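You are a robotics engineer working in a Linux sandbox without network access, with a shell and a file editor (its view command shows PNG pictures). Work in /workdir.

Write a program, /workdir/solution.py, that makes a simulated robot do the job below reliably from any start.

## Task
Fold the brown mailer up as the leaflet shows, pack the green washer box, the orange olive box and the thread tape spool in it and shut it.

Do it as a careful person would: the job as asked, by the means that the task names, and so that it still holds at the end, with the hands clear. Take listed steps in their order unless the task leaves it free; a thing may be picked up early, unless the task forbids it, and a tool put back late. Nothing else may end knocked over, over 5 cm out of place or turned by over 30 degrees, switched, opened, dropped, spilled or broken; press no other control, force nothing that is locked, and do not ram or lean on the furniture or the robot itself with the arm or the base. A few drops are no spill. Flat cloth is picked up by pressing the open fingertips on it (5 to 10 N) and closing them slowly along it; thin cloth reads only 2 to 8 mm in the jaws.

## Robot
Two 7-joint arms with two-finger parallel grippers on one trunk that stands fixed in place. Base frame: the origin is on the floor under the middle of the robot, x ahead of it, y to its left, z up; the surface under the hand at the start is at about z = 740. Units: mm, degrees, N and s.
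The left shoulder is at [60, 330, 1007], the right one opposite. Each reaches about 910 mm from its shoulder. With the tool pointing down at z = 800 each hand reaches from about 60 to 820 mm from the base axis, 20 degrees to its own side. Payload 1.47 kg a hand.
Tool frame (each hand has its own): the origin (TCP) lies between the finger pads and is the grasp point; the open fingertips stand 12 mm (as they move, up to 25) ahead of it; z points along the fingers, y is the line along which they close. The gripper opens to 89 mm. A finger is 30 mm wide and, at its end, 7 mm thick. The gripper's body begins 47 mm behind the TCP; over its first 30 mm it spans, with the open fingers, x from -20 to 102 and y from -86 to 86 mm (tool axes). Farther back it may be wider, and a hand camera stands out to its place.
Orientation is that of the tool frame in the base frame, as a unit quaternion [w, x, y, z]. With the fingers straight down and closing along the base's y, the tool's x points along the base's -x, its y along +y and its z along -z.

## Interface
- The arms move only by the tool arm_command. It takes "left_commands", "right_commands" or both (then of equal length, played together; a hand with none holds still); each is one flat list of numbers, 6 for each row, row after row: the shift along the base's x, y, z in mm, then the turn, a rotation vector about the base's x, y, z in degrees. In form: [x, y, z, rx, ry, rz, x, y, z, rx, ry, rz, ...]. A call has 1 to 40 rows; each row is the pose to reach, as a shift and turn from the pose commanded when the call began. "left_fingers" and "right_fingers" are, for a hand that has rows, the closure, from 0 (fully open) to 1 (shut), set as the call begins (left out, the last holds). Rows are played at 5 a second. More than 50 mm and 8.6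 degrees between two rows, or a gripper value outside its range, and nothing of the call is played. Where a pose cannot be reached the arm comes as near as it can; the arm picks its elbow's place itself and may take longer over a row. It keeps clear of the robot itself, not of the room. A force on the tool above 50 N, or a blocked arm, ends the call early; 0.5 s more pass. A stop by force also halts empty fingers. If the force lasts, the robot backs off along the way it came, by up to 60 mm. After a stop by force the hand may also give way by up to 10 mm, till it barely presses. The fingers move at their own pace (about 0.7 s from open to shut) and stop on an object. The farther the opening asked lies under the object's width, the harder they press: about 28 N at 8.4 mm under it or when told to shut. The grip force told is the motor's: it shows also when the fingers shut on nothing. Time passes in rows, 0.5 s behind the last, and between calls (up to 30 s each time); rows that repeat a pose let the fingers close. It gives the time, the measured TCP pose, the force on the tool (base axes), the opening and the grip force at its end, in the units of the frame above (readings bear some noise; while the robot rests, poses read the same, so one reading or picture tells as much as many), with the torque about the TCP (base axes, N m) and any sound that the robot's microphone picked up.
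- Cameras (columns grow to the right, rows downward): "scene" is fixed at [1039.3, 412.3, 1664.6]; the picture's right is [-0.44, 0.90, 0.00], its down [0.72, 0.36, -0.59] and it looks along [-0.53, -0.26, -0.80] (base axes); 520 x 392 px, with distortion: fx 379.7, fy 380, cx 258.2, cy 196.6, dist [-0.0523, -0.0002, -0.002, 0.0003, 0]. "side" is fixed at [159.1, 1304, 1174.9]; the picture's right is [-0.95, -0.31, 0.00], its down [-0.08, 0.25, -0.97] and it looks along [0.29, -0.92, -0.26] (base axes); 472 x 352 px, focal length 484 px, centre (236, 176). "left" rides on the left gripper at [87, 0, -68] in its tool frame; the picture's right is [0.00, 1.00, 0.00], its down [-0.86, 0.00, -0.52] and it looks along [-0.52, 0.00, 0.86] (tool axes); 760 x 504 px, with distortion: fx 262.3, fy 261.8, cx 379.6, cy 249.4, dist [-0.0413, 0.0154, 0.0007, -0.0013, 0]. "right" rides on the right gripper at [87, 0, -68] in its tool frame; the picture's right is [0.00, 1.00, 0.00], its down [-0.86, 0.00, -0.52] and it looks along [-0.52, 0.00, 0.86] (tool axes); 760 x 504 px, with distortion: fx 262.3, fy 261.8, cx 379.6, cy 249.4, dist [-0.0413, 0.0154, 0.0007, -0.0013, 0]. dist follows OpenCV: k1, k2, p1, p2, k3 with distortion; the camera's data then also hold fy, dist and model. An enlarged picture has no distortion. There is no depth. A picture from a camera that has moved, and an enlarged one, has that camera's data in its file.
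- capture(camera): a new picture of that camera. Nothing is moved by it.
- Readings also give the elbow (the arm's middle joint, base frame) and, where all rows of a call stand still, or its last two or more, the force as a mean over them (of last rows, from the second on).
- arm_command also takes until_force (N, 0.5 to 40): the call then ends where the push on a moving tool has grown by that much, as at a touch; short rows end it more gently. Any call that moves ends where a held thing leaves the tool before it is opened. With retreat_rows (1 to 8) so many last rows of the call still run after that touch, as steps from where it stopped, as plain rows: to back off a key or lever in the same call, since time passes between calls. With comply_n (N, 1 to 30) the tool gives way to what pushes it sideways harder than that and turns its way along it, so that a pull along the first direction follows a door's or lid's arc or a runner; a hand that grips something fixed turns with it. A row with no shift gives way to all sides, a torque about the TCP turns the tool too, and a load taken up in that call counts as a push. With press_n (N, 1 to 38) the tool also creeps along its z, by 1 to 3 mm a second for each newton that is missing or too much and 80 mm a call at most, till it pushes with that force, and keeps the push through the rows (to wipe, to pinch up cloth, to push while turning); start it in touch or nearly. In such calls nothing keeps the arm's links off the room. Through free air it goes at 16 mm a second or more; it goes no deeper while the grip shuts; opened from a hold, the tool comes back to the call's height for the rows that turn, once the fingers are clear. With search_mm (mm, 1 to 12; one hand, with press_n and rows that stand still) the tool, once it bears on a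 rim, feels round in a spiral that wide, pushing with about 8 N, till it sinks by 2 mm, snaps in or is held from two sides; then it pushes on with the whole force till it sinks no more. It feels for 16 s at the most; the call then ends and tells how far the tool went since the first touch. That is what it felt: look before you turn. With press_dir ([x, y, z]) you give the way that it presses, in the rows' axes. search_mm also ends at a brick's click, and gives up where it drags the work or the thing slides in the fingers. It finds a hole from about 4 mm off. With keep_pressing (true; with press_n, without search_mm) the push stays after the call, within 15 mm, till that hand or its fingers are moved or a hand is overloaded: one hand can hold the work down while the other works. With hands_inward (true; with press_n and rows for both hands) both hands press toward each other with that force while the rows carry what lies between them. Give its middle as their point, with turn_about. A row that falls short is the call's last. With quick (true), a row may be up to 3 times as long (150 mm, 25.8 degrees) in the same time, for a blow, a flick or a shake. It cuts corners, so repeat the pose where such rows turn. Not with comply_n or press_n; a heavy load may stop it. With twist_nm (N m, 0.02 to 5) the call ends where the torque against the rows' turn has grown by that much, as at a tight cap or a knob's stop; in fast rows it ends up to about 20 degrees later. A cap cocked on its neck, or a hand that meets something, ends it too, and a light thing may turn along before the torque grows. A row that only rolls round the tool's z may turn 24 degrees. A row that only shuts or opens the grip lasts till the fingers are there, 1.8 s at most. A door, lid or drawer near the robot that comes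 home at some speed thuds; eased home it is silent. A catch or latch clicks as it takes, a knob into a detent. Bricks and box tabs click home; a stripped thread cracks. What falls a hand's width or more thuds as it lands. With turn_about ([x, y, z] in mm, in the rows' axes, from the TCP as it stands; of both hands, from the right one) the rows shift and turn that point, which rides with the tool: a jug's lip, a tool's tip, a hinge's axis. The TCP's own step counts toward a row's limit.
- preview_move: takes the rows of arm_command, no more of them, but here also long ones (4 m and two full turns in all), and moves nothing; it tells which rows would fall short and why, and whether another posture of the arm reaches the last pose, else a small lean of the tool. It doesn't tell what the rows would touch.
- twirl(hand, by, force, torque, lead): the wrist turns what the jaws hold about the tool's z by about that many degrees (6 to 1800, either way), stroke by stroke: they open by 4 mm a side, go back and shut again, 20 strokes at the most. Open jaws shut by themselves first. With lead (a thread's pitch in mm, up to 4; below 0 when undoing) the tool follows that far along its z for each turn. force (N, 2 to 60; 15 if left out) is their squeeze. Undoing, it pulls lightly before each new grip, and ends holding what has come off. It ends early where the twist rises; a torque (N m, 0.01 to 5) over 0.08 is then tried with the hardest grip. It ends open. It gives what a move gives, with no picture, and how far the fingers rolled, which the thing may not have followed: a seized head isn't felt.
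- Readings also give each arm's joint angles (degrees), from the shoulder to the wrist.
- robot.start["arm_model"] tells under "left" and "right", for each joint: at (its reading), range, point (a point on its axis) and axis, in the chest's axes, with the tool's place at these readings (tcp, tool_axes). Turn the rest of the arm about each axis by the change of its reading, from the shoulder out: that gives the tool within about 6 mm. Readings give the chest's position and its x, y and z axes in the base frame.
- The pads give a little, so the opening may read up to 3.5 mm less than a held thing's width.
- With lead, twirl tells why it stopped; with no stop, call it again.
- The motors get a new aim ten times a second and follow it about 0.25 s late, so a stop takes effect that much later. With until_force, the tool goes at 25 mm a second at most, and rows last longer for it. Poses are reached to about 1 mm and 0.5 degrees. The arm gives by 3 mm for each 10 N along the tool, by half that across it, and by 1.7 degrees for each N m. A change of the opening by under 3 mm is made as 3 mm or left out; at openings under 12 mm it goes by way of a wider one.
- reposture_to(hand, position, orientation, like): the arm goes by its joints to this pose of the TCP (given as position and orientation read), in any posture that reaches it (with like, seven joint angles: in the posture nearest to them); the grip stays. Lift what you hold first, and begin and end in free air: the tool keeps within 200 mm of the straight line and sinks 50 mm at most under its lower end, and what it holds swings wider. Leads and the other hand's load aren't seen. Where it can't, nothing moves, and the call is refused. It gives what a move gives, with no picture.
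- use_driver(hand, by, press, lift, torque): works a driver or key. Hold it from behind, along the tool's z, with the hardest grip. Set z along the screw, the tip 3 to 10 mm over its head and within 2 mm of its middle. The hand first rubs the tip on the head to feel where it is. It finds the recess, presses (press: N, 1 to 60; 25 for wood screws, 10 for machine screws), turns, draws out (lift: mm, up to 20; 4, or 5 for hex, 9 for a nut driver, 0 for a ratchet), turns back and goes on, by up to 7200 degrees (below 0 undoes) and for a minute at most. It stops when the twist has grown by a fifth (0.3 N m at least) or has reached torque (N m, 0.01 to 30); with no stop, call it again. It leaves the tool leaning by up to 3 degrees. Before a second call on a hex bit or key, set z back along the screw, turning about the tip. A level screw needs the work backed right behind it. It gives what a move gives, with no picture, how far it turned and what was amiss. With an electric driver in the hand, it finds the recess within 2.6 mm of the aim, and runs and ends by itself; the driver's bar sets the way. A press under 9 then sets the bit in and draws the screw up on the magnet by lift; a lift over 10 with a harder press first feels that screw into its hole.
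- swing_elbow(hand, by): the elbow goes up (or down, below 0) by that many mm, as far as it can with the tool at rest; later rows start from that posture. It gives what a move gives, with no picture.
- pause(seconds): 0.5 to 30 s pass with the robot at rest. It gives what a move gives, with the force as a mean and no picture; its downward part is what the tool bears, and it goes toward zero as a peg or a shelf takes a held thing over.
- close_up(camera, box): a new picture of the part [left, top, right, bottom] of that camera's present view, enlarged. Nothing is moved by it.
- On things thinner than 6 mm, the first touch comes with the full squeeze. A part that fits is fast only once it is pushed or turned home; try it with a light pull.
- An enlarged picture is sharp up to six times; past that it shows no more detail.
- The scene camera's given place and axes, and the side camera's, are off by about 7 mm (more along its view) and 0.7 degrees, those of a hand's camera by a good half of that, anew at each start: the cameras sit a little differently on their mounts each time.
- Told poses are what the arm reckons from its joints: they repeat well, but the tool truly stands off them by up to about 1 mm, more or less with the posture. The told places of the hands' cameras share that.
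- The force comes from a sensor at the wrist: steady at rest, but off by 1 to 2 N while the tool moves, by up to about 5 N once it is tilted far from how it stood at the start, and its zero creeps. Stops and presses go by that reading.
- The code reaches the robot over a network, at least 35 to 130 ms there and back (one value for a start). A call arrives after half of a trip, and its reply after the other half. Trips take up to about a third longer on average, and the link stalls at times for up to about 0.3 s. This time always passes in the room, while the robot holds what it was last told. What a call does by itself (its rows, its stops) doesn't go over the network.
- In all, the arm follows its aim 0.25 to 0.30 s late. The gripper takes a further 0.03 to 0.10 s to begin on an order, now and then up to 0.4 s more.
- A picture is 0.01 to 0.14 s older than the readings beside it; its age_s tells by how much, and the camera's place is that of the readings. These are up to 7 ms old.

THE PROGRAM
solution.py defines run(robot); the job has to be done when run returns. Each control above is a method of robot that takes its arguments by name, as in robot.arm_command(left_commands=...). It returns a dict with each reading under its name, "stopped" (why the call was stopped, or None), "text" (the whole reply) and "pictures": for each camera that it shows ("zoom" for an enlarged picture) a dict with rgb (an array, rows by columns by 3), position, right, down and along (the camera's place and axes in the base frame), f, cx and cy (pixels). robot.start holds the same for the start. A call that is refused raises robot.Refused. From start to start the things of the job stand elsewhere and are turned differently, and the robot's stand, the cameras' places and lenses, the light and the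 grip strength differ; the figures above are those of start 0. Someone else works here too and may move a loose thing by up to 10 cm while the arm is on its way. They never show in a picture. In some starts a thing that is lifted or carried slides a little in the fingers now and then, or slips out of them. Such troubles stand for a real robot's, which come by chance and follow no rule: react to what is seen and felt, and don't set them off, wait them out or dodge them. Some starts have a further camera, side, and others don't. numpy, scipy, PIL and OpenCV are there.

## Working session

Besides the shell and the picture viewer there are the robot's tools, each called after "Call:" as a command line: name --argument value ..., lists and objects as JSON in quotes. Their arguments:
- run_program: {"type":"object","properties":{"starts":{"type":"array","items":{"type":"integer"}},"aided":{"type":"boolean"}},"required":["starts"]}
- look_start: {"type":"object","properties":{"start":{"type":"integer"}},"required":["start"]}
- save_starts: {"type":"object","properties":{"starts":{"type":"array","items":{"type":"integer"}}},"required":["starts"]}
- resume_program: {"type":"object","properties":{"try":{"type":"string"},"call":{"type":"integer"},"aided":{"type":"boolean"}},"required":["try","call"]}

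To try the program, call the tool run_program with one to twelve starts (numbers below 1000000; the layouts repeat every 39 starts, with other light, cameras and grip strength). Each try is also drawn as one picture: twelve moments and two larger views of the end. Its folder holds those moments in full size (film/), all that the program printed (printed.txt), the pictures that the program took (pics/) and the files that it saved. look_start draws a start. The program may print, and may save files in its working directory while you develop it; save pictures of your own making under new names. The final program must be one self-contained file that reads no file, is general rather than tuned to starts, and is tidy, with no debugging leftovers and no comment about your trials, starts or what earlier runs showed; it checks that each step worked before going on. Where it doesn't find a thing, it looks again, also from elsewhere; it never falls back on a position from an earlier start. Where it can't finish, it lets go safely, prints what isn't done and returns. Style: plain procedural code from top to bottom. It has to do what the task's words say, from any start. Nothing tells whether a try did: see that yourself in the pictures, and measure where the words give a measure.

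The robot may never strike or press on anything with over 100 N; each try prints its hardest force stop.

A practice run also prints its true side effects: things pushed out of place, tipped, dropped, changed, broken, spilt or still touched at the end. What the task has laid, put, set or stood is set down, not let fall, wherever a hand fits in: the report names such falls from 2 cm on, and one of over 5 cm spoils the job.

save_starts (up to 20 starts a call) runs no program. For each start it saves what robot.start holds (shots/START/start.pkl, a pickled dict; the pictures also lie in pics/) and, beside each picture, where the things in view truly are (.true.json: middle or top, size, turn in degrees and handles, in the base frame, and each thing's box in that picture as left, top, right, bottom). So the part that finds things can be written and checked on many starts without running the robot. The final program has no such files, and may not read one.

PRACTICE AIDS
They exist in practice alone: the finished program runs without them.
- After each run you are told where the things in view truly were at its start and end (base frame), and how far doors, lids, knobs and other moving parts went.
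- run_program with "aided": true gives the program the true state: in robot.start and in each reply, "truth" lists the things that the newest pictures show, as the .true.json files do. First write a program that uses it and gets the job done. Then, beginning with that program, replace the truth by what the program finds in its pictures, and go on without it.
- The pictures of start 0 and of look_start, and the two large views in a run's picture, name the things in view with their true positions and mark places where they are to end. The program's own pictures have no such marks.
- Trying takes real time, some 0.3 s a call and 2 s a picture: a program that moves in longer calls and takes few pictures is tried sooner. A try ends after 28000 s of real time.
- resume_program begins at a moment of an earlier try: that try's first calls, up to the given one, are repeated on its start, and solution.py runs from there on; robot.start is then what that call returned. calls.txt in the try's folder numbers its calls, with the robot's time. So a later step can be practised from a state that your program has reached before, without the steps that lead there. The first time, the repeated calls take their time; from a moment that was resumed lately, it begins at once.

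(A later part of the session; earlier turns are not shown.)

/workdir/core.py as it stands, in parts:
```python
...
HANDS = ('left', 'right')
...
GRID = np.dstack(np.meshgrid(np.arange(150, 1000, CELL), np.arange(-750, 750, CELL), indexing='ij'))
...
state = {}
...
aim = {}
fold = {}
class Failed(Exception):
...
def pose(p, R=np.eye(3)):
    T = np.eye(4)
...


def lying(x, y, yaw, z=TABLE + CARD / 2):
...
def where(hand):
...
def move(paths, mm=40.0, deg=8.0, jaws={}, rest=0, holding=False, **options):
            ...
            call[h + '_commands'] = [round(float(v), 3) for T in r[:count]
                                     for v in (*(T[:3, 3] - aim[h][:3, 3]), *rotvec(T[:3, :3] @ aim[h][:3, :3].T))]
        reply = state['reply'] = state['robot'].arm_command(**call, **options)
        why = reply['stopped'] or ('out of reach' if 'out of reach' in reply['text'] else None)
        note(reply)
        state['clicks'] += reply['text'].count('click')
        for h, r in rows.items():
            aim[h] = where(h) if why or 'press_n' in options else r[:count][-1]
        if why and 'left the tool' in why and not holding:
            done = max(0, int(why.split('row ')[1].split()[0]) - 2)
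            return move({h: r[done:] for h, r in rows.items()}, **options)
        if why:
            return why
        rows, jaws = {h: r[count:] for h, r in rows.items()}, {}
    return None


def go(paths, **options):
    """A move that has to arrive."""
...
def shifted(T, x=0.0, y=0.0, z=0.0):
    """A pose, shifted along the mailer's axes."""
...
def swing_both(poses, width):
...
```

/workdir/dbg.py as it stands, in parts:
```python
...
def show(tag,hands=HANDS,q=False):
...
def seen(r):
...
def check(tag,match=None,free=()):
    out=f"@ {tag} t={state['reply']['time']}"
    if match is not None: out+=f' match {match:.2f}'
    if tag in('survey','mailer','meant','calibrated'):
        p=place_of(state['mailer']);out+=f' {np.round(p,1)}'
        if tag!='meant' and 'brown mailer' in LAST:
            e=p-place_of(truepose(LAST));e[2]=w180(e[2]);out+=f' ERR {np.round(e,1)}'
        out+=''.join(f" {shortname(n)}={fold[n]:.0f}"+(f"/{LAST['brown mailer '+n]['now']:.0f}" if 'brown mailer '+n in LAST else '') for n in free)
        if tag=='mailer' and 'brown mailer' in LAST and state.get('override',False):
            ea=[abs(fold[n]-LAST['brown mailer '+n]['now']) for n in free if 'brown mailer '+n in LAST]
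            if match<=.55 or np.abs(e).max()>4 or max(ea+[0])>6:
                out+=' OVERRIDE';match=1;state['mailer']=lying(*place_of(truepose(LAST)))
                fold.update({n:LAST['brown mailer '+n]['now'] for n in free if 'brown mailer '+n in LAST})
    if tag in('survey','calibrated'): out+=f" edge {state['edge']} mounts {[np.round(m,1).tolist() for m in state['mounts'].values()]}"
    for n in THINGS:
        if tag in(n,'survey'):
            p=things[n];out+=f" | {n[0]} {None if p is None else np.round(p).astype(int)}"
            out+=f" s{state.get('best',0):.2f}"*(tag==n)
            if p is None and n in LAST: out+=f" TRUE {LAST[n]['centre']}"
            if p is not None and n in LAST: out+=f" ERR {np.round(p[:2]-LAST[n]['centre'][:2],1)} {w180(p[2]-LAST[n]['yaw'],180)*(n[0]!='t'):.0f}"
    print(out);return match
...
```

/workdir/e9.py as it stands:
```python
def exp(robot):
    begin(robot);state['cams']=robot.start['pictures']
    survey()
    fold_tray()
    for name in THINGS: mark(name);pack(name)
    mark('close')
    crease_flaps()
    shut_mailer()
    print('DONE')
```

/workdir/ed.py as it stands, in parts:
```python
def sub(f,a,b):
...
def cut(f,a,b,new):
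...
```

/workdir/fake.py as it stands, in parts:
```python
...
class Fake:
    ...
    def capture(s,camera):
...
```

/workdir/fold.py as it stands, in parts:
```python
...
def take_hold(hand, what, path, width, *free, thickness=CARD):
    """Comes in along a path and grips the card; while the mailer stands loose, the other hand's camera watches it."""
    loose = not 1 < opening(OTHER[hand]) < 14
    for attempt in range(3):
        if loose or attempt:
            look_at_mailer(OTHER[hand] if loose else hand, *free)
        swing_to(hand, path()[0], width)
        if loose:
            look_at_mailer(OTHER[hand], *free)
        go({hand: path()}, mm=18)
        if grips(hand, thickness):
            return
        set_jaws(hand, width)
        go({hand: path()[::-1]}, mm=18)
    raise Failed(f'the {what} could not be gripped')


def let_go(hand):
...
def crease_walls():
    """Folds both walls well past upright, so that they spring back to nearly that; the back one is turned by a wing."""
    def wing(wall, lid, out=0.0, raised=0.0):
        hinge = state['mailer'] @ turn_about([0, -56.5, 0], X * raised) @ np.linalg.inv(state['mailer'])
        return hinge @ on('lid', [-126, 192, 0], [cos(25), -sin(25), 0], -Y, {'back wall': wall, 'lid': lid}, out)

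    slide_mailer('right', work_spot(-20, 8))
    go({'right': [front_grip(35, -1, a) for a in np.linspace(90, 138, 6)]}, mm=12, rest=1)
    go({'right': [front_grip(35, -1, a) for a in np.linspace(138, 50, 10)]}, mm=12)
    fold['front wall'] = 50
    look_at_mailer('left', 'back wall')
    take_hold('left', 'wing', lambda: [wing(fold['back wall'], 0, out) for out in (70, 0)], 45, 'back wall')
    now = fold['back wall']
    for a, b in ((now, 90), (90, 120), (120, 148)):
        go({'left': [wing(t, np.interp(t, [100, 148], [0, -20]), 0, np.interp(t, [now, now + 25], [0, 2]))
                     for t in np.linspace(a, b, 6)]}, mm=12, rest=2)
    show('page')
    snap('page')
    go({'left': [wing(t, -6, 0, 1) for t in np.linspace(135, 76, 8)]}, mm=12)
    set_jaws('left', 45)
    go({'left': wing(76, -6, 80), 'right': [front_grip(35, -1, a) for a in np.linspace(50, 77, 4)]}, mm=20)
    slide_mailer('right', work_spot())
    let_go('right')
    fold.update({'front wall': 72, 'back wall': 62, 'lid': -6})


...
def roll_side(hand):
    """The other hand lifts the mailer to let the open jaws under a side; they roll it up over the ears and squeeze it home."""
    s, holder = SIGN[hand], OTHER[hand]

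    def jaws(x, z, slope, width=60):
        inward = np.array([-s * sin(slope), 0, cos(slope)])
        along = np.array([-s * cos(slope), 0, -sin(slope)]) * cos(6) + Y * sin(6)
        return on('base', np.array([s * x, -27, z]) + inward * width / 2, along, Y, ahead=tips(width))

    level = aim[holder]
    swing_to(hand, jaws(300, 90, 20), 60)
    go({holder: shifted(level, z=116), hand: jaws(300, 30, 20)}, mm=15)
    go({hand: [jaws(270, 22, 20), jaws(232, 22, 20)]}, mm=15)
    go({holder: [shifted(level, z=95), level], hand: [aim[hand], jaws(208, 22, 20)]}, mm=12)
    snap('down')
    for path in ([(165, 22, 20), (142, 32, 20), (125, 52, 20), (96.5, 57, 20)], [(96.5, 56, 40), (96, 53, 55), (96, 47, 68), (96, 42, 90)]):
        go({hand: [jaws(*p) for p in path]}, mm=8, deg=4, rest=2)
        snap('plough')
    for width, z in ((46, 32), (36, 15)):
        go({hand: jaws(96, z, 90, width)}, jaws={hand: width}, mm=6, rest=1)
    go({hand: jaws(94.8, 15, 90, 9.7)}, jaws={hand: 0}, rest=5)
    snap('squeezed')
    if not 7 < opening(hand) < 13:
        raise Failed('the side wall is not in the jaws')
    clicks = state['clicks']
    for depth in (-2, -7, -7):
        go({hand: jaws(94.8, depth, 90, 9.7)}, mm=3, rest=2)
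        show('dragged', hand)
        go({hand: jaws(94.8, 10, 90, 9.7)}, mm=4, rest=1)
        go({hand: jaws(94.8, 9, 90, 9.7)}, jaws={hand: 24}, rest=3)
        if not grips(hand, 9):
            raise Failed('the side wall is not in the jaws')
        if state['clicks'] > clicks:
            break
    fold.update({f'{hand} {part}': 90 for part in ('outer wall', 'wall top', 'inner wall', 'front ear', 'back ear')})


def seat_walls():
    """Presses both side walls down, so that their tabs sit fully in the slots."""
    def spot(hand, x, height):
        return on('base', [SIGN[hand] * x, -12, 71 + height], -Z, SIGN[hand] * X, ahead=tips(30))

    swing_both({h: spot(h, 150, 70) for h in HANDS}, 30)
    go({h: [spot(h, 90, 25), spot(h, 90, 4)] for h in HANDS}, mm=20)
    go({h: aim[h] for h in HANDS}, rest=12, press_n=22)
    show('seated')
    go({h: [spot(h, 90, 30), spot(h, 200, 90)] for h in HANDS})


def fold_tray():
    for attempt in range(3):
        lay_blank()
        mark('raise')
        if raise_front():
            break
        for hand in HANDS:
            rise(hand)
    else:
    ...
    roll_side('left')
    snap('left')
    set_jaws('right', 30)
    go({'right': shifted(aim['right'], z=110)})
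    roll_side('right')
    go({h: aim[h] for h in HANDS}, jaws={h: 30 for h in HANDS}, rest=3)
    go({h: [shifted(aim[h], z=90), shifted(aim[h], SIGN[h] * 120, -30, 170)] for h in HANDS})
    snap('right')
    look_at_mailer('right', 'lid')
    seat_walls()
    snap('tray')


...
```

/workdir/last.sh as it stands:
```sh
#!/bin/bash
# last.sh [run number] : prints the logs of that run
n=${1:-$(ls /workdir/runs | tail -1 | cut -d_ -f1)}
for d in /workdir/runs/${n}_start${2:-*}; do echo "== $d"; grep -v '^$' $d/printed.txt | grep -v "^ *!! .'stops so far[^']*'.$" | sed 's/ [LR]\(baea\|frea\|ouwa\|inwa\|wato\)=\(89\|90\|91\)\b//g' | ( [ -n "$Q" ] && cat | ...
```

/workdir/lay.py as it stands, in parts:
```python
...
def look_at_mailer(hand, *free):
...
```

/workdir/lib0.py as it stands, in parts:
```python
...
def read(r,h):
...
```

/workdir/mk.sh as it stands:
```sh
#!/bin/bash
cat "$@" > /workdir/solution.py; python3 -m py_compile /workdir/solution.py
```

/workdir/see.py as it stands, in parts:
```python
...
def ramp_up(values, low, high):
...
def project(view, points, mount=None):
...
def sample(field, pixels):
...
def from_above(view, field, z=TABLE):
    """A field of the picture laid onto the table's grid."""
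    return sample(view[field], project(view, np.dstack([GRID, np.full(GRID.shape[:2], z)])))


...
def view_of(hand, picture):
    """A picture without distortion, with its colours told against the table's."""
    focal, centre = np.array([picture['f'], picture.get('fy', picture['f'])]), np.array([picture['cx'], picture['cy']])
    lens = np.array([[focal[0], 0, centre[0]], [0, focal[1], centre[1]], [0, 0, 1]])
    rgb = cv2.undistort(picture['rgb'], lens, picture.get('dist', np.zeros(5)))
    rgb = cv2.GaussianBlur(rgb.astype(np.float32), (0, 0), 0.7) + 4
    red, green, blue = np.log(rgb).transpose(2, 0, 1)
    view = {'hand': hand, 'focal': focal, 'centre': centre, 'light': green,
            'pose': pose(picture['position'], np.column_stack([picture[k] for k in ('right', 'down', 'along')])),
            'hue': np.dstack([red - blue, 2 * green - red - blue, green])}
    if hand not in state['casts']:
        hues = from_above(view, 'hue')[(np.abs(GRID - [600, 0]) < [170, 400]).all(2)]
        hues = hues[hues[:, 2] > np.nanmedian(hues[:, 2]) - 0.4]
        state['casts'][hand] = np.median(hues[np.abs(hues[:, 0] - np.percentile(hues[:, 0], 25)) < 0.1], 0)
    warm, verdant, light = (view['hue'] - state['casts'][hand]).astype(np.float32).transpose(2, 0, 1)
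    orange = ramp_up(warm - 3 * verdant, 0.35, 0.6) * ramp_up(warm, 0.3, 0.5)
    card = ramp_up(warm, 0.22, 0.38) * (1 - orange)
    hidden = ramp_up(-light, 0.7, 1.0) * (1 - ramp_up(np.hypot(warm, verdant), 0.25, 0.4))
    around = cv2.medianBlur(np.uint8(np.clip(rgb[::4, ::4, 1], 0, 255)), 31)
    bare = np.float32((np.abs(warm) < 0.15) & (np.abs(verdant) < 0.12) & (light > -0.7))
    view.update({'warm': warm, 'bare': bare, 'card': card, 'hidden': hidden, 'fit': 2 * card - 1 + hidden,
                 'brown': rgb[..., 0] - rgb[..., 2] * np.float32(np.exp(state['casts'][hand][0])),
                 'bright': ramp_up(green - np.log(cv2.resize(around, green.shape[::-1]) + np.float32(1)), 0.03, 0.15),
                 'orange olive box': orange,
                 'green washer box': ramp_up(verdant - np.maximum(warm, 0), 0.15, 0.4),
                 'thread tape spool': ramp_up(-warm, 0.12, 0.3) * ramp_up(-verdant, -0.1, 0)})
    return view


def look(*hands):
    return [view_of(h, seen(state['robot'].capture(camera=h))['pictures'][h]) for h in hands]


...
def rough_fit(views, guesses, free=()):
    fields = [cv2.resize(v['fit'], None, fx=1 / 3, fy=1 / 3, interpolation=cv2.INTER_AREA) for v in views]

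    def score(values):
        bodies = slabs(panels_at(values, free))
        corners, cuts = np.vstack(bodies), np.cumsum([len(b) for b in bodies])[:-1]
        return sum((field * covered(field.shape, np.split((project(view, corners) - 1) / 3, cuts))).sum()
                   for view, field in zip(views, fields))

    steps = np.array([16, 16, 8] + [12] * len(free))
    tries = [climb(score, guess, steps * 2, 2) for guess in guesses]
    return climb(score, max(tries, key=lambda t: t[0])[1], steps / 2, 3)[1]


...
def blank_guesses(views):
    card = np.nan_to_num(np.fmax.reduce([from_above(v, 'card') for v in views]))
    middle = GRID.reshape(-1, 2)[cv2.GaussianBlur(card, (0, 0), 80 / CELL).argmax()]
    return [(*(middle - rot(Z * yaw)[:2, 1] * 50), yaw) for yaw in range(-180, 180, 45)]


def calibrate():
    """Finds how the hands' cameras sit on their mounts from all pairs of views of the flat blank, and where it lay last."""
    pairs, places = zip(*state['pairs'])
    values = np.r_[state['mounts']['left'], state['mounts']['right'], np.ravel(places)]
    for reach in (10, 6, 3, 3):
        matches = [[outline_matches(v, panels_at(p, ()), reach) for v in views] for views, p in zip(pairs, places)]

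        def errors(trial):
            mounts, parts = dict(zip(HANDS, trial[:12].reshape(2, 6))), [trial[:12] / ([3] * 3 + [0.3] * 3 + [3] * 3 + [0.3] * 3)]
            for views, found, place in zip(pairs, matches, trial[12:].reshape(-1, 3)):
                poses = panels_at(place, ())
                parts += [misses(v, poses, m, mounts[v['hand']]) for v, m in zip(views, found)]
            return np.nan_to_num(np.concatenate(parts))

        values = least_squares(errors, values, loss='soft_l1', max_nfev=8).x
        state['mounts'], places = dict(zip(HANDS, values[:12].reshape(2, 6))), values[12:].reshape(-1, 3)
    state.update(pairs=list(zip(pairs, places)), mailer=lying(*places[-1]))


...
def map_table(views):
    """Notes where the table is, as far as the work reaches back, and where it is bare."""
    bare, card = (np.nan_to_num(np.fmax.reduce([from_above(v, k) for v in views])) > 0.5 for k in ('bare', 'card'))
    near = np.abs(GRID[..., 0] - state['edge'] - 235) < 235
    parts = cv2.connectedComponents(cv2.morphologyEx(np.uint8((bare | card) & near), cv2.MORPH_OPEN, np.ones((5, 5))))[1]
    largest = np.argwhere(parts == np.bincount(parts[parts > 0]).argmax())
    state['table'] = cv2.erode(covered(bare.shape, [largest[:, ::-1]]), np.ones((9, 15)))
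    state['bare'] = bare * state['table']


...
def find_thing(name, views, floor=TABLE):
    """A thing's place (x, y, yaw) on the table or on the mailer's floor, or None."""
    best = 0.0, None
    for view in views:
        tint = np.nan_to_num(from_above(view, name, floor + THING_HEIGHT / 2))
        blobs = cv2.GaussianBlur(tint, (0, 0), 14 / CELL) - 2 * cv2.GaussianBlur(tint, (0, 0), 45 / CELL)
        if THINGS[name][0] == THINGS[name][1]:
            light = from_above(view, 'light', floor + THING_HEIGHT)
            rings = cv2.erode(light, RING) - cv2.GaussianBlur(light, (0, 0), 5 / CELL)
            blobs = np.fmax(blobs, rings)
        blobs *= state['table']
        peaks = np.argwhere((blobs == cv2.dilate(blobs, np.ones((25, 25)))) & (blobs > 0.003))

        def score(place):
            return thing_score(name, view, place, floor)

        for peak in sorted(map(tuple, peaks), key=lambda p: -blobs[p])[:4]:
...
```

```bash
cd /workdir && for s in 42 43 45 47 49 50 53 77; do echo "== $s"; grep -hE '^(DONE|FAILED|REFUSED|Traceback)|^sticks|^hem|^tucked ANG|^sweep' runs/042_start$s/printed.txt | sed -E 's/ +/ /g; s/^(sticks [0-9.]+).*/\1/; s/^hem.*(op .*)/hem \1/; s/^sweep ANG//; s/ frwa=(89|90)//; s/ tufl=5.//; s/ [LR]wato=88//g; s/\(\[.*//' | tr '\n' ';' | cut -c1-420; echo; grep -h '^@ mailer' runs/042_start$s/printed.txt | grep ERR | python3 -c "
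import sys,re,numpy as np
L=list(sys.stdin);E=np.array([[float(x) for x in re.search(r'ERR \[([^\]]*)\]',l)[1].split()] for l in L]);M=[float(re.search(r'match (\S+)',l)[1]) for l in L]
A=[(abs(int(a)-int(b)),n,a,b) for l in L for n,a,b in re.findall(r'(\w+)=(-?\d+)/(-?\d+)',l)]
print('  maxerr',np.abs(E).max(0),'minmatch',min(M),'worst angle',max(A),'last',L[-1].split()[-1])"; done
```

```text
== 42
 Lbaea=90 Lliwi=72 Lwato=90 li=3 Rbaea=90 Rfrea=90 Rinwa=89 Rouwa=90 Rwato=91 ; Lbaea=90 Lliwi=143 Lwato=90 li=-8 Rbaea=90 Rfrea=90 Rinwa=89 Rouwa=90 Rwato=91 ;hem op 12.4;sticks 0.000; Lbaea=90 Lfrea=90 Linwa=90 Lliwi=94 Louwa=90 Lwato=90 li=-2 Rbaea=90 Rliwi=74 Rwato=90 ; Lbaea=90 Lfrea=90 Linwa=90 Lliwi=94 Louwa=90 Lwato=90 li=-8 Rliwi=141 Rwato=90 ;hem op 12.8;sticks 0.000;DONE;

  maxerr [2.7 3.  0.7] minmatch 0.89 worst angle (1, 'li', '-2', '-1') last li=99
== 43
 Lbaea=90 Lliwi=71 Lwato=90 li=5 Rbaea=90 Rfrea=90 Rinwa=90 Rouwa=90 Rwato=90 ; Lbaea=90 Lliwi=145 Lwato=90 li=-6 Rbaea=90 Rfrea=90 Rinwa=90 Rouwa=90 Rwato=90 ;hem op 13.2;sticks 0.000; Lbaea=90 Lfrea=90 Linwa=90 Lliwi=94 Louwa=90 Lwato=90 Rbaea=90 Rliwi=75 Rwato=89 ; Lbaea=90 Lfrea=90 Linwa=90 Lliwi=94 Louwa=90 Lwato=90 li=-7 Rliwi=141 Rwato=89 ;hem op 14.8;sticks 0.000;DONE;

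  maxerr [2.1 1.7 0.7] minmatch 0.88 worst angle (2, 'li', '-3', '-1') last li=85
== 45
 Lbaea=90 Lliwi=71 Lwato=90 li=3 Rbaea=90 Rfrea=90 Rinwa=90 Rouwa=90 Rwato=91 ; Lbaea=90 Lliwi=143 Lwato=90 li=-8 Rbaea=90 Rfrea=90 Rinwa=90 Rouwa=90 Rwato=91 ;hem op 12.4;sticks 0.000; Lbaea=90 Lfrea=90 Linwa=90 Lliwi=94 Louwa=90 Lwato=90 li=-2 Rbaea=90 Rliwi=74 Rwato=90 ; Lbaea=90 Lfrea=90 Linwa=90 Lliwi=94 Louwa=90 Lwato=90 li=-8 Rliwi=138 Rwato=90 ;hem op 13.6;sticks 0.000;DONE;

  maxerr [1.3 3.1 0.4] minmatch 0.88 worst angle (2, 'li', '-18', '-16') last li=86
== 47
 Lbaea=90 Lliwi=72 Lwato=89 li=3 Rbaea=90 Rfrea=90 Rinwa=91 Rouwa=90 Rwato=90 ; Lbaea=90 Lliwi=141 Lwato=89 li=-8 Rbaea=90 Rfrea=90 Rinwa=91 Rouwa=90 Rwato=90 ;hem op 14.7;sticks 0.000; Lbaea=90 Lfrea=90 Linwa=91 Lliwi=92 Louwa=90 Lwato=89 Rbaea=90 Rliwi=76 Rwato=89 ; Lbaea=90 Lfrea=90 Linwa=91 Lliwi=92 Louwa=90 Lwato=89 li=-9 Rliwi=139 Rwato=89 ;hem op 14.7;sticks 0.000;DONE;

  maxerr [2.  1.9 1. ] minmatch 0.84 worst angle (2, 'tufl', '55', '57') last li=97
== 49
 Lbaea=90 Lliwi=70 Lwato=89 li=3 Rbaea=90 Rfrea=90 Rinwa=91 Rouwa=90 Rwato=90 ; Lbaea=90 Lliwi=141 Lwato=89 li=-7 Rbaea=90 Rfrea=90 Rinwa=91 Rouwa=90 Rwato=90 ;hem op 12.7;sticks 0.000; Lbaea=90 Lfrea=90 Linwa=91 Lliwi=93 Louwa=90 Lwato=89 Rbaea=90 Rliwi=75 Rwato=89 ; Lbaea=90 Lfrea=90 Linwa=91 Lliwi=93 Louwa=90 Lwato=89 li=-7 Rliwi=143 Rwato=89 ;hem op 14.8;sticks 0.000;DONE;

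  maxerr [2.1 2.2 0.4] minmatch 0.82 worst angle (2, 'li', '-16', '-14') last li=84
== 50
 Lbaea=90 Lliwi=71 Lwato=89 li=5 Rbaea=90 Rfrea=90 Rinwa=91 Rouwa=90 Rwato=89 ; Lbaea=90 Lliwi=143 Lwato=89 li=-6 Rbaea=90 Rfrea=90 Rinwa=91 Rouwa=90 Rwato=89 ;hem op 11.6;sticks 0.000; Lbaea=90 Lfrea=90 Linwa=91 Lliwi=94 Louwa=90 Lwato=89 Rbaea=90 Rliwi=75 ; Lbaea=90 Lfrea=90 Linwa=91 Lliwi=94 Louwa=90 Lwato=89 li=-7 Rliwi=140 ;hem op 15.0;sticks 0.000;DONE;

  maxerr [1.4 1.1 0.8] minmatch 0.92 worst angle (1, 'tufl', '57', '58') last li=101
== 53
 Lbaea=90 Lliwi=71 Lwato=90 li=6 Rbaea=90 Rfrea=90 Rinwa=91 Rouwa=90 Rwato=90 ; Lbaea=90 Lliwi=145 Lwato=90 li=-5 Rbaea=90 Rfrea=90 Rinwa=91 Rouwa=90 Rwato=90 ;hem op 13.2;sticks 0.000; Lbaea=90 Lfrea=90 Linwa=90 Lliwi=94 Louwa=90 Lwato=90 Rbaea=90 Rliwi=73 Rwato=89 ; Lbaea=90 Lfrea=90 Linwa=90 Lliwi=94 Louwa=90 Lwato=90 li=-6 Rliwi=141 Rwato=89 ;hem op 15.1;sticks 0.000;DONE;

  maxerr [1.  1.7 0.5] minmatch 0.86 worst angle (2, 'li', '-3', '-1') last li=103
== 77
 Lbaea=90 Lliwi=72 Lwato=90 li=4 Rbaea=90 Rfrea=90 Rinwa=90 Rouwa=90 Rwato=91 ; Lbaea=90 Lliwi=143 Lwato=90 li=-7 Rbaea=90 Rfrea=90 Rinwa=90 Rouwa=90 Rwato=91 ;hem op 14.8;sticks 0.000; Lbaea=90 Lfrea=90 Linwa=90 Lliwi=93 Louwa=90 Lwato=90 Rbaea=90 Rliwi=74 Rwato=90 ; Lbaea=90 Lfrea=90 Linwa=90 Lliwi=93 Louwa=90 Lwato=90 li=-8 Rliwi=140 Rwato=90 ;hem op 15.2;sticks 0.000;DONE;

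  maxerr [1.4 1.8 0.5] minmatch 0.78 worst angle (1, 'tufl', '56', '57') last li=105
```

```bash
cd /workdir && cat > odd.py <<'E'
# odd.py RUN : the unusual events of each try
import sys,re,glob,numpy as np
for d in sorted(glob.glob(f'runs/{sys.argv[1]}_start*'),key=lambda d:int(d.split('start')[1])):
    L=[re.sub(' +',' ',l.rstrip()) for l in open(d+'/printed.txt') if l.strip()];out=[];last={};phase='lay';m=None;n={}
    for i,l in enumerate(L):
        if l[0]=='#': phase=l[1:].split()[0];n['#'+phase]=n.get('#'+phase,0)+1
        k=l.split()[0]
        if k in('grasped','pegs','grip','dragged','hem','rim','REFUSED'): n[phase+':'+k]=n.get(phase+':'+k,0)+1
        if 'thud' in l or 'crack' in l or k in('FAILED','Traceback','REFUSED'): out.append(f'{phase}: {l[:110]}')
        if '!!' in l and 'left the tool' in l and phase in('lay','green','orange','thread'): out.append(f'{phase}: slip? next: {L[i+1][:70] if i+1<len(L) else ""}')
        if '!!' in l and 'left the tool' not in l and 'click' not in l and 'thud' not in l: out.append(f'{phase}: {l[:140]}')
        if k=='set': last={}
        for t,p in re.findall(r'\| ([got]) (None|\[[^\]]*\])',l) if l[0]=='@' and 'calibrated' not in l else []:
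            if p=='None': out.append(f'{phase}: {l[:90]}');continue
            p=np.array(p[1:-1].split(),float)
            if t in last and np.linalg.norm(p[:2]-last[t])>12: out.append(f'{phase}: {t} jumped {last[t]}->{p[:2]}')
            last[t]=p[:2]
        if l.startswith('@ mailer'):
            q=float(re.search(r'match (\S+)',l)[1]);e=re.search(r'ERR \[([^\]]*)\]',l)
            if q<.75 or e and np.abs(np.array(e[1].split(),float)).max()>4: out.append(f'{phase}: {l[:110]}')
    usual={'green:grasped':1,'orange:grasped':1,'thread:grasped':1,'raise:grip':6,'raise:dragged':2,'close:grip':1,'tuck:grip':2,'tuck:hem':1,'wing2:hem':1,'shut:rim':1}
    print('==',d[5:],L[-1][:60] if L[-1][0] in 'DFTS' else '..'+phase,{k:v for k,v in n.items() if v!=usual.get(k,1 if k[0]=='#' else 0)})
    for o in out: print('    ',o)
E
python3 odd.py 042
cat > p4.py <<'E'
from ed import *
cut('see.py',"    red, green, blue = np.log(rgb)","    orange = ramp_up(",'''    red, green, blue = np.log(rgb).transpose(2, 0, 1)
    hue = np.dstack([red - blue, 2 * green - red - blue, green])
    view = {'hand': hand, 'focal': focal, 'centre': centre,
            'pose': pose(picture['position'], np.column_stack([picture[k] for k in ('right', 'down', 'along')]))}
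    if hand not in state['casts']:
        hues = from_above(view, hue)[(np.abs(GRID - [600, 0]) < [170, 400]).all(2)]
        hues = hues[hues[:, 2] > np.nanmedian(hues[:, 2]) - 0.4]
        state['casts'][hand] = np.median(hues[np.abs(hues[:, 0] - np.percentile(hues[:, 0], 25)) < 0.1], 0)
    warm, verdant, light = cv2.split(np.float32(hue - state['casts'][hand]))
''')
sub('see.py',"view.update({'warm': warm, 'bare': bare, 'card': card, 'hidden': hidden, 'fit': 2 * card - 1 + hidden,","view.update({'warm': warm, 'light': light, 'bare': bare, 'card': card, 'hidden': hidden,")
sub('see.py',"fields = [cv2.resize(v['fit'], None,","fields = [cv2.resize(2 * v['card'] - 1 + v['hidden'], None,")
sub('see.py',"return sample(view[field], project(","return sample(field, project(")
sub('see.py',"from_above(v, 'card') for v","from_above(v, v['card']) for v")
sub('see.py',"from_above(v, k) for v","from_above(v, v[k]) for v")
sub('see.py',"from_above(view, name, floor","from_above(view, view[name], floor")
sub('see.py',"from_above(view, 'light', floor","from_above(view, view['light'], floor")
sub('see.py',"    state.update(pairs=list(zip(pairs, places)), mailer=lying(*places[-1]))","""    pairs = [[{k: v[k] for k in ('hand', 'pose', 'focal', 'centre', 'card', 'brown', 'hidden')} for v in views] for views in pairs]
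    state.update(pairs=list(zip(pairs, places)), mailer=lying(*places[-1]))""")
E
python3 p4.py && ./mk.sh core.py see.py lay.py fold.py dbg.py e9.py && export OMP_NUM_THREADS=1 && python3 mem.py; grep -n "light" see.py | cut -c1-170
```

```text
== 042_start40 ..raise {'lay:grasped': 2, 'lay:pegs': 3, 'raise:grip': 2}
== 042_start42 DONE {'lay:grasped': 2, 'lay:pegs': 2}
== 042_start43 DONE {'lay:grasped': 2, 'lay:pegs': 1}
== 042_start44 ..wing2 {'lay:grasped': 2, 'lay:pegs': 1}
     lay: slip? next: @ green washer box t=30.6 | g [693 277 -28] s0.59 ERR [ 0. -1.] 0
     lay: g jumped [708. 226.]->[693. 277.]
== 042_start45 DONE {'lay:grasped': 1, 'lay:pegs': 2, 'green:grasped': 2}
     green: g jumped [682. 413.]->[638. 440.]
== 042_start47 DONE {'lay:grasped': 1, 'lay:pegs': 1}
== 042_start48 ..shut {'lay:grasped': 1, 'lay:pegs': 1}
== 042_start49 DONE {'lay:grasped': 3, 'lay:pegs': 1, 'green:grasped': 2}
     green: g jumped [452. 407.]->[464. 353.]
== 042_start50 DONE {'lay:grasped': 1, 'lay:pegs': 2}
== 042_start52 ..wing2 {'lay:grasped': 1, 'lay:pegs': 2, 'green:grasped': 2}
     green: g jumped [677. 309.]->[676. 257.]
== 042_start53 DONE {'lay:grasped': 2, 'lay:pegs': 1}
== 042_start77 DONE {'lay:grasped': 1, 'lay:pegs': 1, 'green:grasped': 2}
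peak MB 238.15625
44:    warm, verdant, light = cv2.split(np.float32(hue - state['casts'][hand]))
47:    hidden = ramp_up(-light, 0.7, 1.0) * (1 - ramp_up(np.hypot(warm, verdant), 0.25, 0.4))
49:    bare = np.float32((np.abs(warm) < 0.15) & (np.abs(verdant) < 0.12) & (light > -0.7))
50:    view.update({'warm': warm, 'light': light, 'bare': bare, 'card': card, 'hidden': hidden,
192:        warm, light = (cv2.blur(sample(view[k], pixels), (3, 1)) for k in ('warm', 'light'))
193:        step = np.abs(light[6:] - light[:-6]) + 2 * (warm[:-6] - warm[6:])
220:    tint, bright, hidden, light = (view[k][low[1]:high[1], low[0]:high[0]] for k in (name, 'bright', 'hidden', 'light'))
224:        white = (light * (face - hole)).sum() / ((face - hole).sum() + 1)
225:        gain += (face - hole) * (0.6 * bright - tint - 2 * ramp_up(white - light, 0.1, 0.4)) + 3 * hole * (ramp_up(white - light, 0.05, 0.4) - 0.3)
238:            light = from_above(view, view['light'], floor + THING_HEIGHT)
239:            rings = cv2.erode(light, RING) - cv2.GaussianBlur(light, (0, 0), 5 / CELL)
```

```bash
cd /workdir && for s in 45 49 52 77; do W=170 ./last.sh 042 $s | sed -n '/^==/p;/^#green/,/^#orange/p'; done; W=170 ./last.sh 042 44 | sed -n 1,12p; head -20 t1.py t3.py t5.py | cut -c1-160
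```

```text
== /workdir/runs/042_start45
#green washer box call=221 t=437.5
@ green washer box t=451.7 | g [682 413 38] s0.82 ERR [-1. 0.] 0
grasped t=458.7 | l tip [-411.3 241.2 4.9] err [0.4 0.1 0.2] 0.3d F [0.5 0.3 0.2] op 0.0
@ green washer box t=464.7 | g [638 440 38] s0.94 ERR [-1. 1.] 0
@ green washer box t=470.0 | g [638 439 38] s0.83 ERR [-1. 0.] 0
grasped t=475.8 | l tip [-436.7 197.5 9.3] err [0.3 -0.1 0.4] 0.3d F [0.6 0.2 0.3] op 62.0
@ mailer t=481.2 match 0.97 [442.1 2. -90.3] ERR [-0.6 -0.7 -0.2] li=-18
set down t=493.7 | l tip [11.9 31.7 12.4] err [-0.1 -0.5 0.] 0.1d F [0.2 -0.8 0.2] op 62.0
green ANG bawa=89 frwa=89 li=-16 ([443.0, 2.0, 741.0], -90.0, 0)
#orange olive box call=254 t=497.1
== /workdir/runs/042_start49
#green washer box call=235 t=466.1
@ green washer box t=482.8 | g [452 407 -16] s0.82 ERR [-1. 2.] 0
grasped t=489.0 | l tip [-405. 33.9 4.9] err [0.3 -0.2 0.2] 0.2d F [-0.1 -0.1 0.5] op 0.0
@ green washer box t=495.2 | g [464 353 -16] s0.67 ERR [-1. 1.] 0
@ green washer box t=501.0 | g [464 353 -16] s0.80 ERR [-1. 1.] 0
grasped t=506.7 | l tip [-350. 45.2 9.] err [0.4 -0.1 0.1] 0.2d F [-0.1 0.1 0.5] op 61.9
@ mailer t=510.7 match 0.94 [422.2 1.7 -89.4] ERR [0.6 0.7 0.4] li=-16
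set down t=520.8 | l tip [12.8 30.1 11.9] err [0. 0. 0.] 0.0d F [-0.5 0.3 1.2] op 61.9
green ANG bawa=89 frwa=89 li=-14 ([424.0, 1.0, 741.0], -90.0, 0)
#orange olive box call=267 t=524.2
== /workdir/runs/042_start52
#green washer box call=221 t=443.1
@ green washer box t=459.3 | g [677 309 144] s0.72 ERR [-2. 0.] 0
grasped t=465.6 | l tip [-303.5 245.4 4.8] err [-0.1 -0.4 0.2] 0.2d F [-0.6 0.1 -0.] op 0.0
@ green washer box t=471.9 | g [676 257 -36] s0.59 ERR [-3. 0.] 0
@ green washer box t=479.5 | g [677 256 144] s0.71 ERR [-2. -1.] 0
grasped t=485.7 | l tip [-249.3 244.6 9.3] err [0.5 0.3 0.4] 0.2d F [-0.5 0. -0.1] op 62.0
@ mailer t=492.0 match 0.89 [437.5 0.9 -89.] ERR [-0.8 0.9 0.] li=-18
set down t=502.0 | l tip [13.8 32.3 12.4] err [1.7 0.3 3.1] 0.5d F [-0.1 -2.2 5.8] op 62.0
green ANG bawa=89 frwa=89 li=-15 ([443.0, -1.0, 741.0], -89.0, 0)
#orange olive box call=254 t=505.8
== /workdir/runs/042_start77
#green washer box call=206 t=422.9
@ green washer box t=443.1 | g [799 259 114] s0.71 ERR [0. 0.] -1
@ green washer box t=455.5 | g [799 258 114] s0.67 ERR [0. -1.] -1
grasped t=463.0 | l tip [-254.2 308.5 9.2] err [-0.1 -0. -0.4] 0.2d F [0.4 0.4 0.2] op 62.0
set down t=475.2 | l tip [-492.7 177.7 11.] err [-0.2 -0.3 0.4] 0.2d F [0.6 0.4 -0.2] op 62.0
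@ green washer box t=478.8 | g [667 494 114] s0.66 ERR [1. -1.] 0
@ green washer box t=483.0 | g [667 494 114] s0.80 ERR [1. -1.] 0
grasped t=489.0 | l tip [-492.3 180.6 9.5] err [-0.1 -0. 0.6] 0.1d F [0.8 0.4 0.1] op 62.0
@ mailer t=497.6 match 0.93 [494.3 0.6 -88.9] ERR [0.3 0.6 -0.] li=-17
set down t=510.5 | l tip [12.4 27.4 12.2] err [0. 0. 0.] 0.0d F [0.7 0.8 0.5] op 62.0
green ANG bawa=89 frwa=89 li=-16 ([498.0, 0.0, 741.0], -89.0, 0)
#orange olive box call=247 t=514.2
== /workdir/runs/042_start44
@ survey t=12.4 [505.1 -24.6 -111.] ERR [-0.2 -0.5 0.1] edge 381.0 mounts [[-0.0, 2.2, -2.1, -0.2, 0.2, -0.2], [0.1, -0.5, -2.0, -0.1, -0.2, 0.1]] | g [709 229 152] ERR [
@ mailer t=12.4 match 0.99 [505.1 -24.6 -111.] ERR [-0.2 -0.5 0.1]
@ green washer box t=21.7 | g [708 226 152] s0.65 ERR [0. -1.] 1
grasped t=26.6 | l tip [-307.2 100. 3.5] err [-0.5 0.2 0.5] 0.3d F [0.1 0.2 0.4] op 40.0
 !! ['stopped in row 3 (left hand): the held thing left the tool; the commanded pose is now the measured one']
@ green washer box t=30.6 | g [693 277 -28] s0.59 ERR [0. -1.] 0
@ orange olive box t=35.2 | o [455 193 78] s0.76 ERR [0. -1.] 1
grasped t=40.0 | l tip [-185.5 -124.9 5.5] err [-0.2 -0.1 0.4] 0.3d F [-0.4 0.4 0.1] op 55.9
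set down t=47.6 | l tip [-337.1 -95.2 6.1] err [-0.1 -0.3 -0.] 0.2d F [0.1 0.4 -0.2] op 55.9
@ orange olive box t=50.5 | o [536 323 78] s0.76 ERR [-1. -1.] 0
@ mailer t=55.3 match 0.99 [505.3 -24.7 -111.] ERR [-0.1 -0.6 0.1]
==> t1.py <==
import sys,time,types
exec(open('core.py').read());exec(open('see.py').read())
from tools_truth import *
np.set_printoptions(suppress=True,linewidth=200,precision=1)
def w180(a,p=360): return (a+p/2)%p-p/2
for s in map(int,sys.argv[1:]):
    S=start(s);T=truth(s);begin(types.SimpleNamespace(start=S));t0=time.time()
    V=[view_of(h,S['pictures'][h]) for h in HANDS]
    p=calibrate([V]);t1=time.time()
    p,q=fine_fit(V,p);m=T['brown mailer']
    state['edge']=find_edge(V);t2=time.time()
    out=f"{s} blank {p[:2]-m['centre'][:2]} {w180(p[2]-m['yaw']):.1f} q {q:.2f} edge {state['edge']:.0f}"
    for n in THINGS:
        f=find_thing(n,V);t=T[n]
        out+=f" | {n[0]} "+('None' if f is None else f"{f[:2]-t['centre'][:2]} {w180(f[2]-t['yaw'],180) if n[0]!='t' else 0:.0f}")+f" s {state['best']:.2f} d{t[
    print(out,f't {t1-t0:.1f} {t2-t1:.1f} {time.time()-t2:.1f}',flush=True)

==> t3.py <==
import sys,time,types,glob
exec(open('core.py').read());exec(open('see.py').read())
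from tools_truth import *
np.set_printoptions(suppress=True,linewidth=200,precision=0)
def w180(a,p=360): return (a+p/2)%p-p/2
EDGE={0:380,1:430,7:430,8:330,9:330,10:280,11:430,14:430,15:430,16:330,20:330,24:330,25:330,26:330,28:280,29:430,30:280,31:430,32:330,33:330,34:280,36:330,37:43
def one(tag,v,T):
  for n in THINGS:
    if n not in T: 
        f=find_thing(n,[v])
        if f is not None: print('UNSEEN',tag,n[0],round(state['best'],2),f)
        continue
    t=T[n];uv=project(v,t['centre']);vis=25<uv[0]<735 and 20<uv[1]<400
    f=find_thing(n,[v]);tr=climb(lambda p:thing_score(n,v,p,740),[*t['centre'][:2],t['yaw']],[2,2,2],2)[0]
    if f is None: 
        if vis: print('MISS',tag,n[0],round(state['best'],2),round(tr,2),uv)
    else:
        e=np.linalg.norm(f[:2]-t['centre'][:2]);a=w180(f[2]-t['yaw'],180)*(n[0]!='t')
        print('ok' if e<27 and abs(a)<10 else 'BAD',tag,n[0],round(state['best'],2),round(tr,2),round(e),round(a),uv,f)
for a in sys.argv[1:]:

==> t5.py <==
# offline: refit the mailer in the recorded side views; python3 t5.py EDGE run...
import sys,types,pickle
exec(open('core.py').read());exec(open('see.py').read());exec(open('dbg.py').read())
edge=float(sys.argv[1])
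for s,sg in SIGN.items(): OUTLINES[f'{s} inner wall']=[(sg*x,y) for x,y in [(169.1,-54),(edge,-51),(edge,51),(169.1,54)]]
E={}
for a in sys.argv[2:]:
    shots=pickle.load(open(a+'/shots.pkl','rb'));state['mounts']=shots[-1][5];state['casts']=shots[-1][6]
    for t,pics,tr,fo,pl,*_ in shots:
        T={x['name']:x for x in tr or []}
        if pl is None or 'brown mailer' not in T or fo['front wall']<10: continue
        for h,p in pics.items():
            loc=apply(np.linalg.inv(lying(*pl)),p['position'])
            if abs(abs(loc[0])-295)>25 or loc[2]<250: continue
            fold.update(fo);tray=fo['left inner wall']>10
            free=('lid',) if tray else ('back wall',) if fo['front wall']>80 else ('front wall','back wall','lid')
            v,m=fine_fit([view_of(h,p)],np.r_[pl,[fo[n] for n in free]],free)
            e=v[:3]-place_of(truepose(T));E.setdefault((h,tray),[]).append(e)
for k,e in E.items(): print(k,len(e),np.round(np.mean(e,0),1),np.round(np.std(e,0),1))
```

```bash
cd /workdir && export OMP_NUM_THREADS=1 && sed -n 20,40p t3.py | cut -c1-220; cat > t6.py <<'E'
# offline: redo every thing look of a run and compare with the truth
import sys,pickle
exec(open('core.py').read());exec(open('see.py').read());exec(open('dbg.py').read())
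for d in sys.argv[1:]:
    log,extra=pickle.load(open(d+'/states.pkl','rb'));state.update(extra);out=[]
    ts={float(l.split('t=')[1].split()[0]):l[2:].split(' t=')[0] for l in open(d+'/printed.txt') if l.startswith(('@ green','@ orange','@ thread'))}
    for t,pics,tr,fo,pl,mo,ca in pickle.load(open(d+'/shots.pkl','rb')):
        T={x['name']:x for x in tr or []};n=ts.get(t)
        if n not in T: continue
        state.update(mounts=mo,casts=ca);f=find_thing(n,[view_of(h,p) for h,p in pics.items()])
        out.append(f"{n[0]}:"+('None' if f is None else f"{np.linalg.norm(f[:2]-T[n]['centre'][:2]):.0f}mm/{state['best']:.2f}"))
    print(d,*out)
E
python3 t6.py runs/042_start4[23579] runs/042_start5[03] runs/042_start77
```

```text
for a in sys.argv[1:]:
  if a.isdigit():
    s=int(a);S=start(s);T=truth(s);begin(types.SimpleNamespace(start=S));state['edge']=EDGE.get(s,380)
    map_table([view_of(h,S['pictures'][h]) for h in HANDS])
    for h in HANDS: one(f'{s}{h[0]}',view_of(h,S['pictures'][h]),T)
  else:
    s=int(a.split('start')[1]);state['edge']=EDGE.get(s,380)
    shots=pickle.load(open(a+'/shots.pkl','rb'));state['mounts']=shots[-1][5];state['casts']=shots[-1][6]
    map_table([view_of(h,p) for x in shots[:4] for h,p in x[1].items()])
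    for t,pics,tr,*_ in shots:
        for h,p in pics.items(): one(f'{a[5:]}@{t}{h[0]}',view_of(h,p),{x['name']:x for x in tr})
runs/042_start42 g:0mm/0.67 g:1mm/0.67 o:1mm/0.63 o:0mm/0.62 g:1mm/0.82 o:0mm/0.71 t:1mm/0.82
runs/042_start43 g:1mm/0.66 g:1mm/0.67 o:1mm/0.64 o:2mm/0.59 g:0mm/0.82 o:2mm/0.70 t:1mm/0.73
runs/042_start45 g:2mm/0.69 g:1mm/0.69 g:1mm/0.82 g:1mm/0.94 g:1mm/0.83 o:2mm/0.65 t:0mm/0.82
runs/042_start47 t:2mm/0.90 t:3mm/0.88 g:1mm/0.81 o:1mm/0.72 t:2mm/0.82
runs/042_start49 g:0mm/0.69 g:1mm/0.69 t:1mm/0.81 t:2mm/0.86 o:1mm/0.78 o:1mm/0.78 g:2mm/0.82 g:1mm/0.67 g:1mm/0.80 o:2mm/0.68 t:0mm/0.72
runs/042_start50 t:0mm/0.83 t:1mm/0.84 g:0mm/0.79 o:0mm/0.65 t:1mm/0.78
runs/042_start53 g:1mm/0.76 g:0mm/0.78 o:1mm/0.67 o:0mm/0.66 g:1mm/0.83 o:1mm/0.75 t:1mm/0.74
runs/042_start77 t:0mm/0.80 t:1mm/0.84 g:0mm/0.71 g:1mm/0.67 g:1mm/0.66 g:1mm/0.80 o:0mm/0.65 t:1mm/0.77
```

```bash
cd /workdir && cat runs/0[34]*/printed.txt | grep -o "stopped[^']*" | sed -E 's/[0-9.]+/N/g; s/left hand|right hand/H/' | sort | uniq -c | sort -rn | head; cat > p5.py <<'E'
from ed import *
sub('fold.py',"""    fold.update({'front wall': 72, 'back wall': 62, 'lid': -6})
""","""    fold.update({'front wall': 72, 'back wall': 62, 'lid': -3})
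    look_at_mailer('left', 'front wall', 'back wall', 'lid')
    if min(fold['front wall'], fold['back wall']) < 42:
        raise Failed('the front and back walls do not stay up')
""")
sub('fold.py',"    level = aim[holder]\n","    level, clicks = aim[holder], state['clicks']\n")
sub('fold.py',"    clicks = state['clicks']\n    for depth","    for depth")
sub('fold.py',"""        if state['clicks'] > clicks:
            break
""","""        if state['clicks'] > clicks:
            break
    else:
        raise Failed(f'the tabs of the {hand} wall do not click home')
""")
cut('fold.py',"    swing_both({h: spot(h, 150, 70)","def fold_tray","""    for attempt in range(3):
        look_at_mailer('right', 'lid')
        swing_both({h: spot(h, 150, 70) for h in HANDS}, 30)
        go({h: [spot(h, 90, 25), spot(h, 90, 4)] for h in HANDS}, mm=20)
        go({h: aim[h] for h in HANDS}, rest=12, press_n=22)
        show('seated')
        seated = all(abs(where(h)[2, 3] - spot(h, 90, 0)[2, 3]) < 6 for h in HANDS)
        go({h: [shifted(aim[h], z=30), spot(h, 200, 90)] for h in HANDS})
        if seated:
            return
    raise Failed('the side walls do not stand at their height')


""")
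sub('fold.py',"    look_at_mailer('right', 'lid')\n    seat_walls()\n","    seat_walls()\n")
E
python3 p5.py && cat > build.py <<'E'
# writes the final solution.py from the parts, without the debugging lines
import re,py_compile
text=''.join(open(f).read() for f in ('head.py','core.py','see.py','lay.py','fold.py','job.py'))
text=''.join(l for l in text.splitlines(True) if not re.match(r"\s*(show\(|snap\(|note\(|mark\(|check\(|match = check\(|state\['best'\])",l))
text=text.replace("seen(state['robot'].capture(camera=h))","state['robot'].capture(camera=h)")
open('solution.py','w').write(text);py_compile.compile('solution.py',doraise=True)
assert not re.search(r'\b(show|snap|note|mark|check|seen)\(',text)
print(text.count('\n'),'lines')
E
cat > head.py <<'E'
"""Folds the brown mailer, packs the three things in it and shuts it.

The flat blank is steered to the table's edge, where a finger gets under it. Its walls, ears and side
walls are folded in the leaflet's order, the things are set in, and the wings, tuck flap and lid close it.
All places come from the hands' cameras, by fitting a model of the blank and its creases to their pictures.
"""
E
python3 build.py && python3 -m pyflakes solution.py 2>&1 | head; grep -h '^seated' runs/04*/printed.txt runs/039*/printed.txt | grep -o 'tip \[[^]]*\]' | awk '{print $NF}' | sort -n | sed -n '1p;$p'; ./mk.sh core.py see.py lay.py fold.py dbg.py e9.py; cp core.py see.py lay.py fold.py job.py head.py build.py bak/
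```

```text
    115 stopped in row N (H): the held thing left the tool; the commanded pose is now the measured one
     12 stopped in row N (H): the force on the tool passed its limit at N N (the readings are from after the stop); the commanded pose is now the mea
      7 stopped in row N (H): the force on the tool passed its limit at N N (the readings are from after the stop); the commanded pose is now the measured one
      6 stopped in row N (H): the force on the tool passed its limit at N N (the readings are from after the stop); the commanded pose is now the me
      1 stopped in row N (H): the force on the tool passed its limit at N N (the readings are from after the stop); the commanded pose is now the m
1309 lines
python3.13: No module named pyflakes
]
71.1]
```

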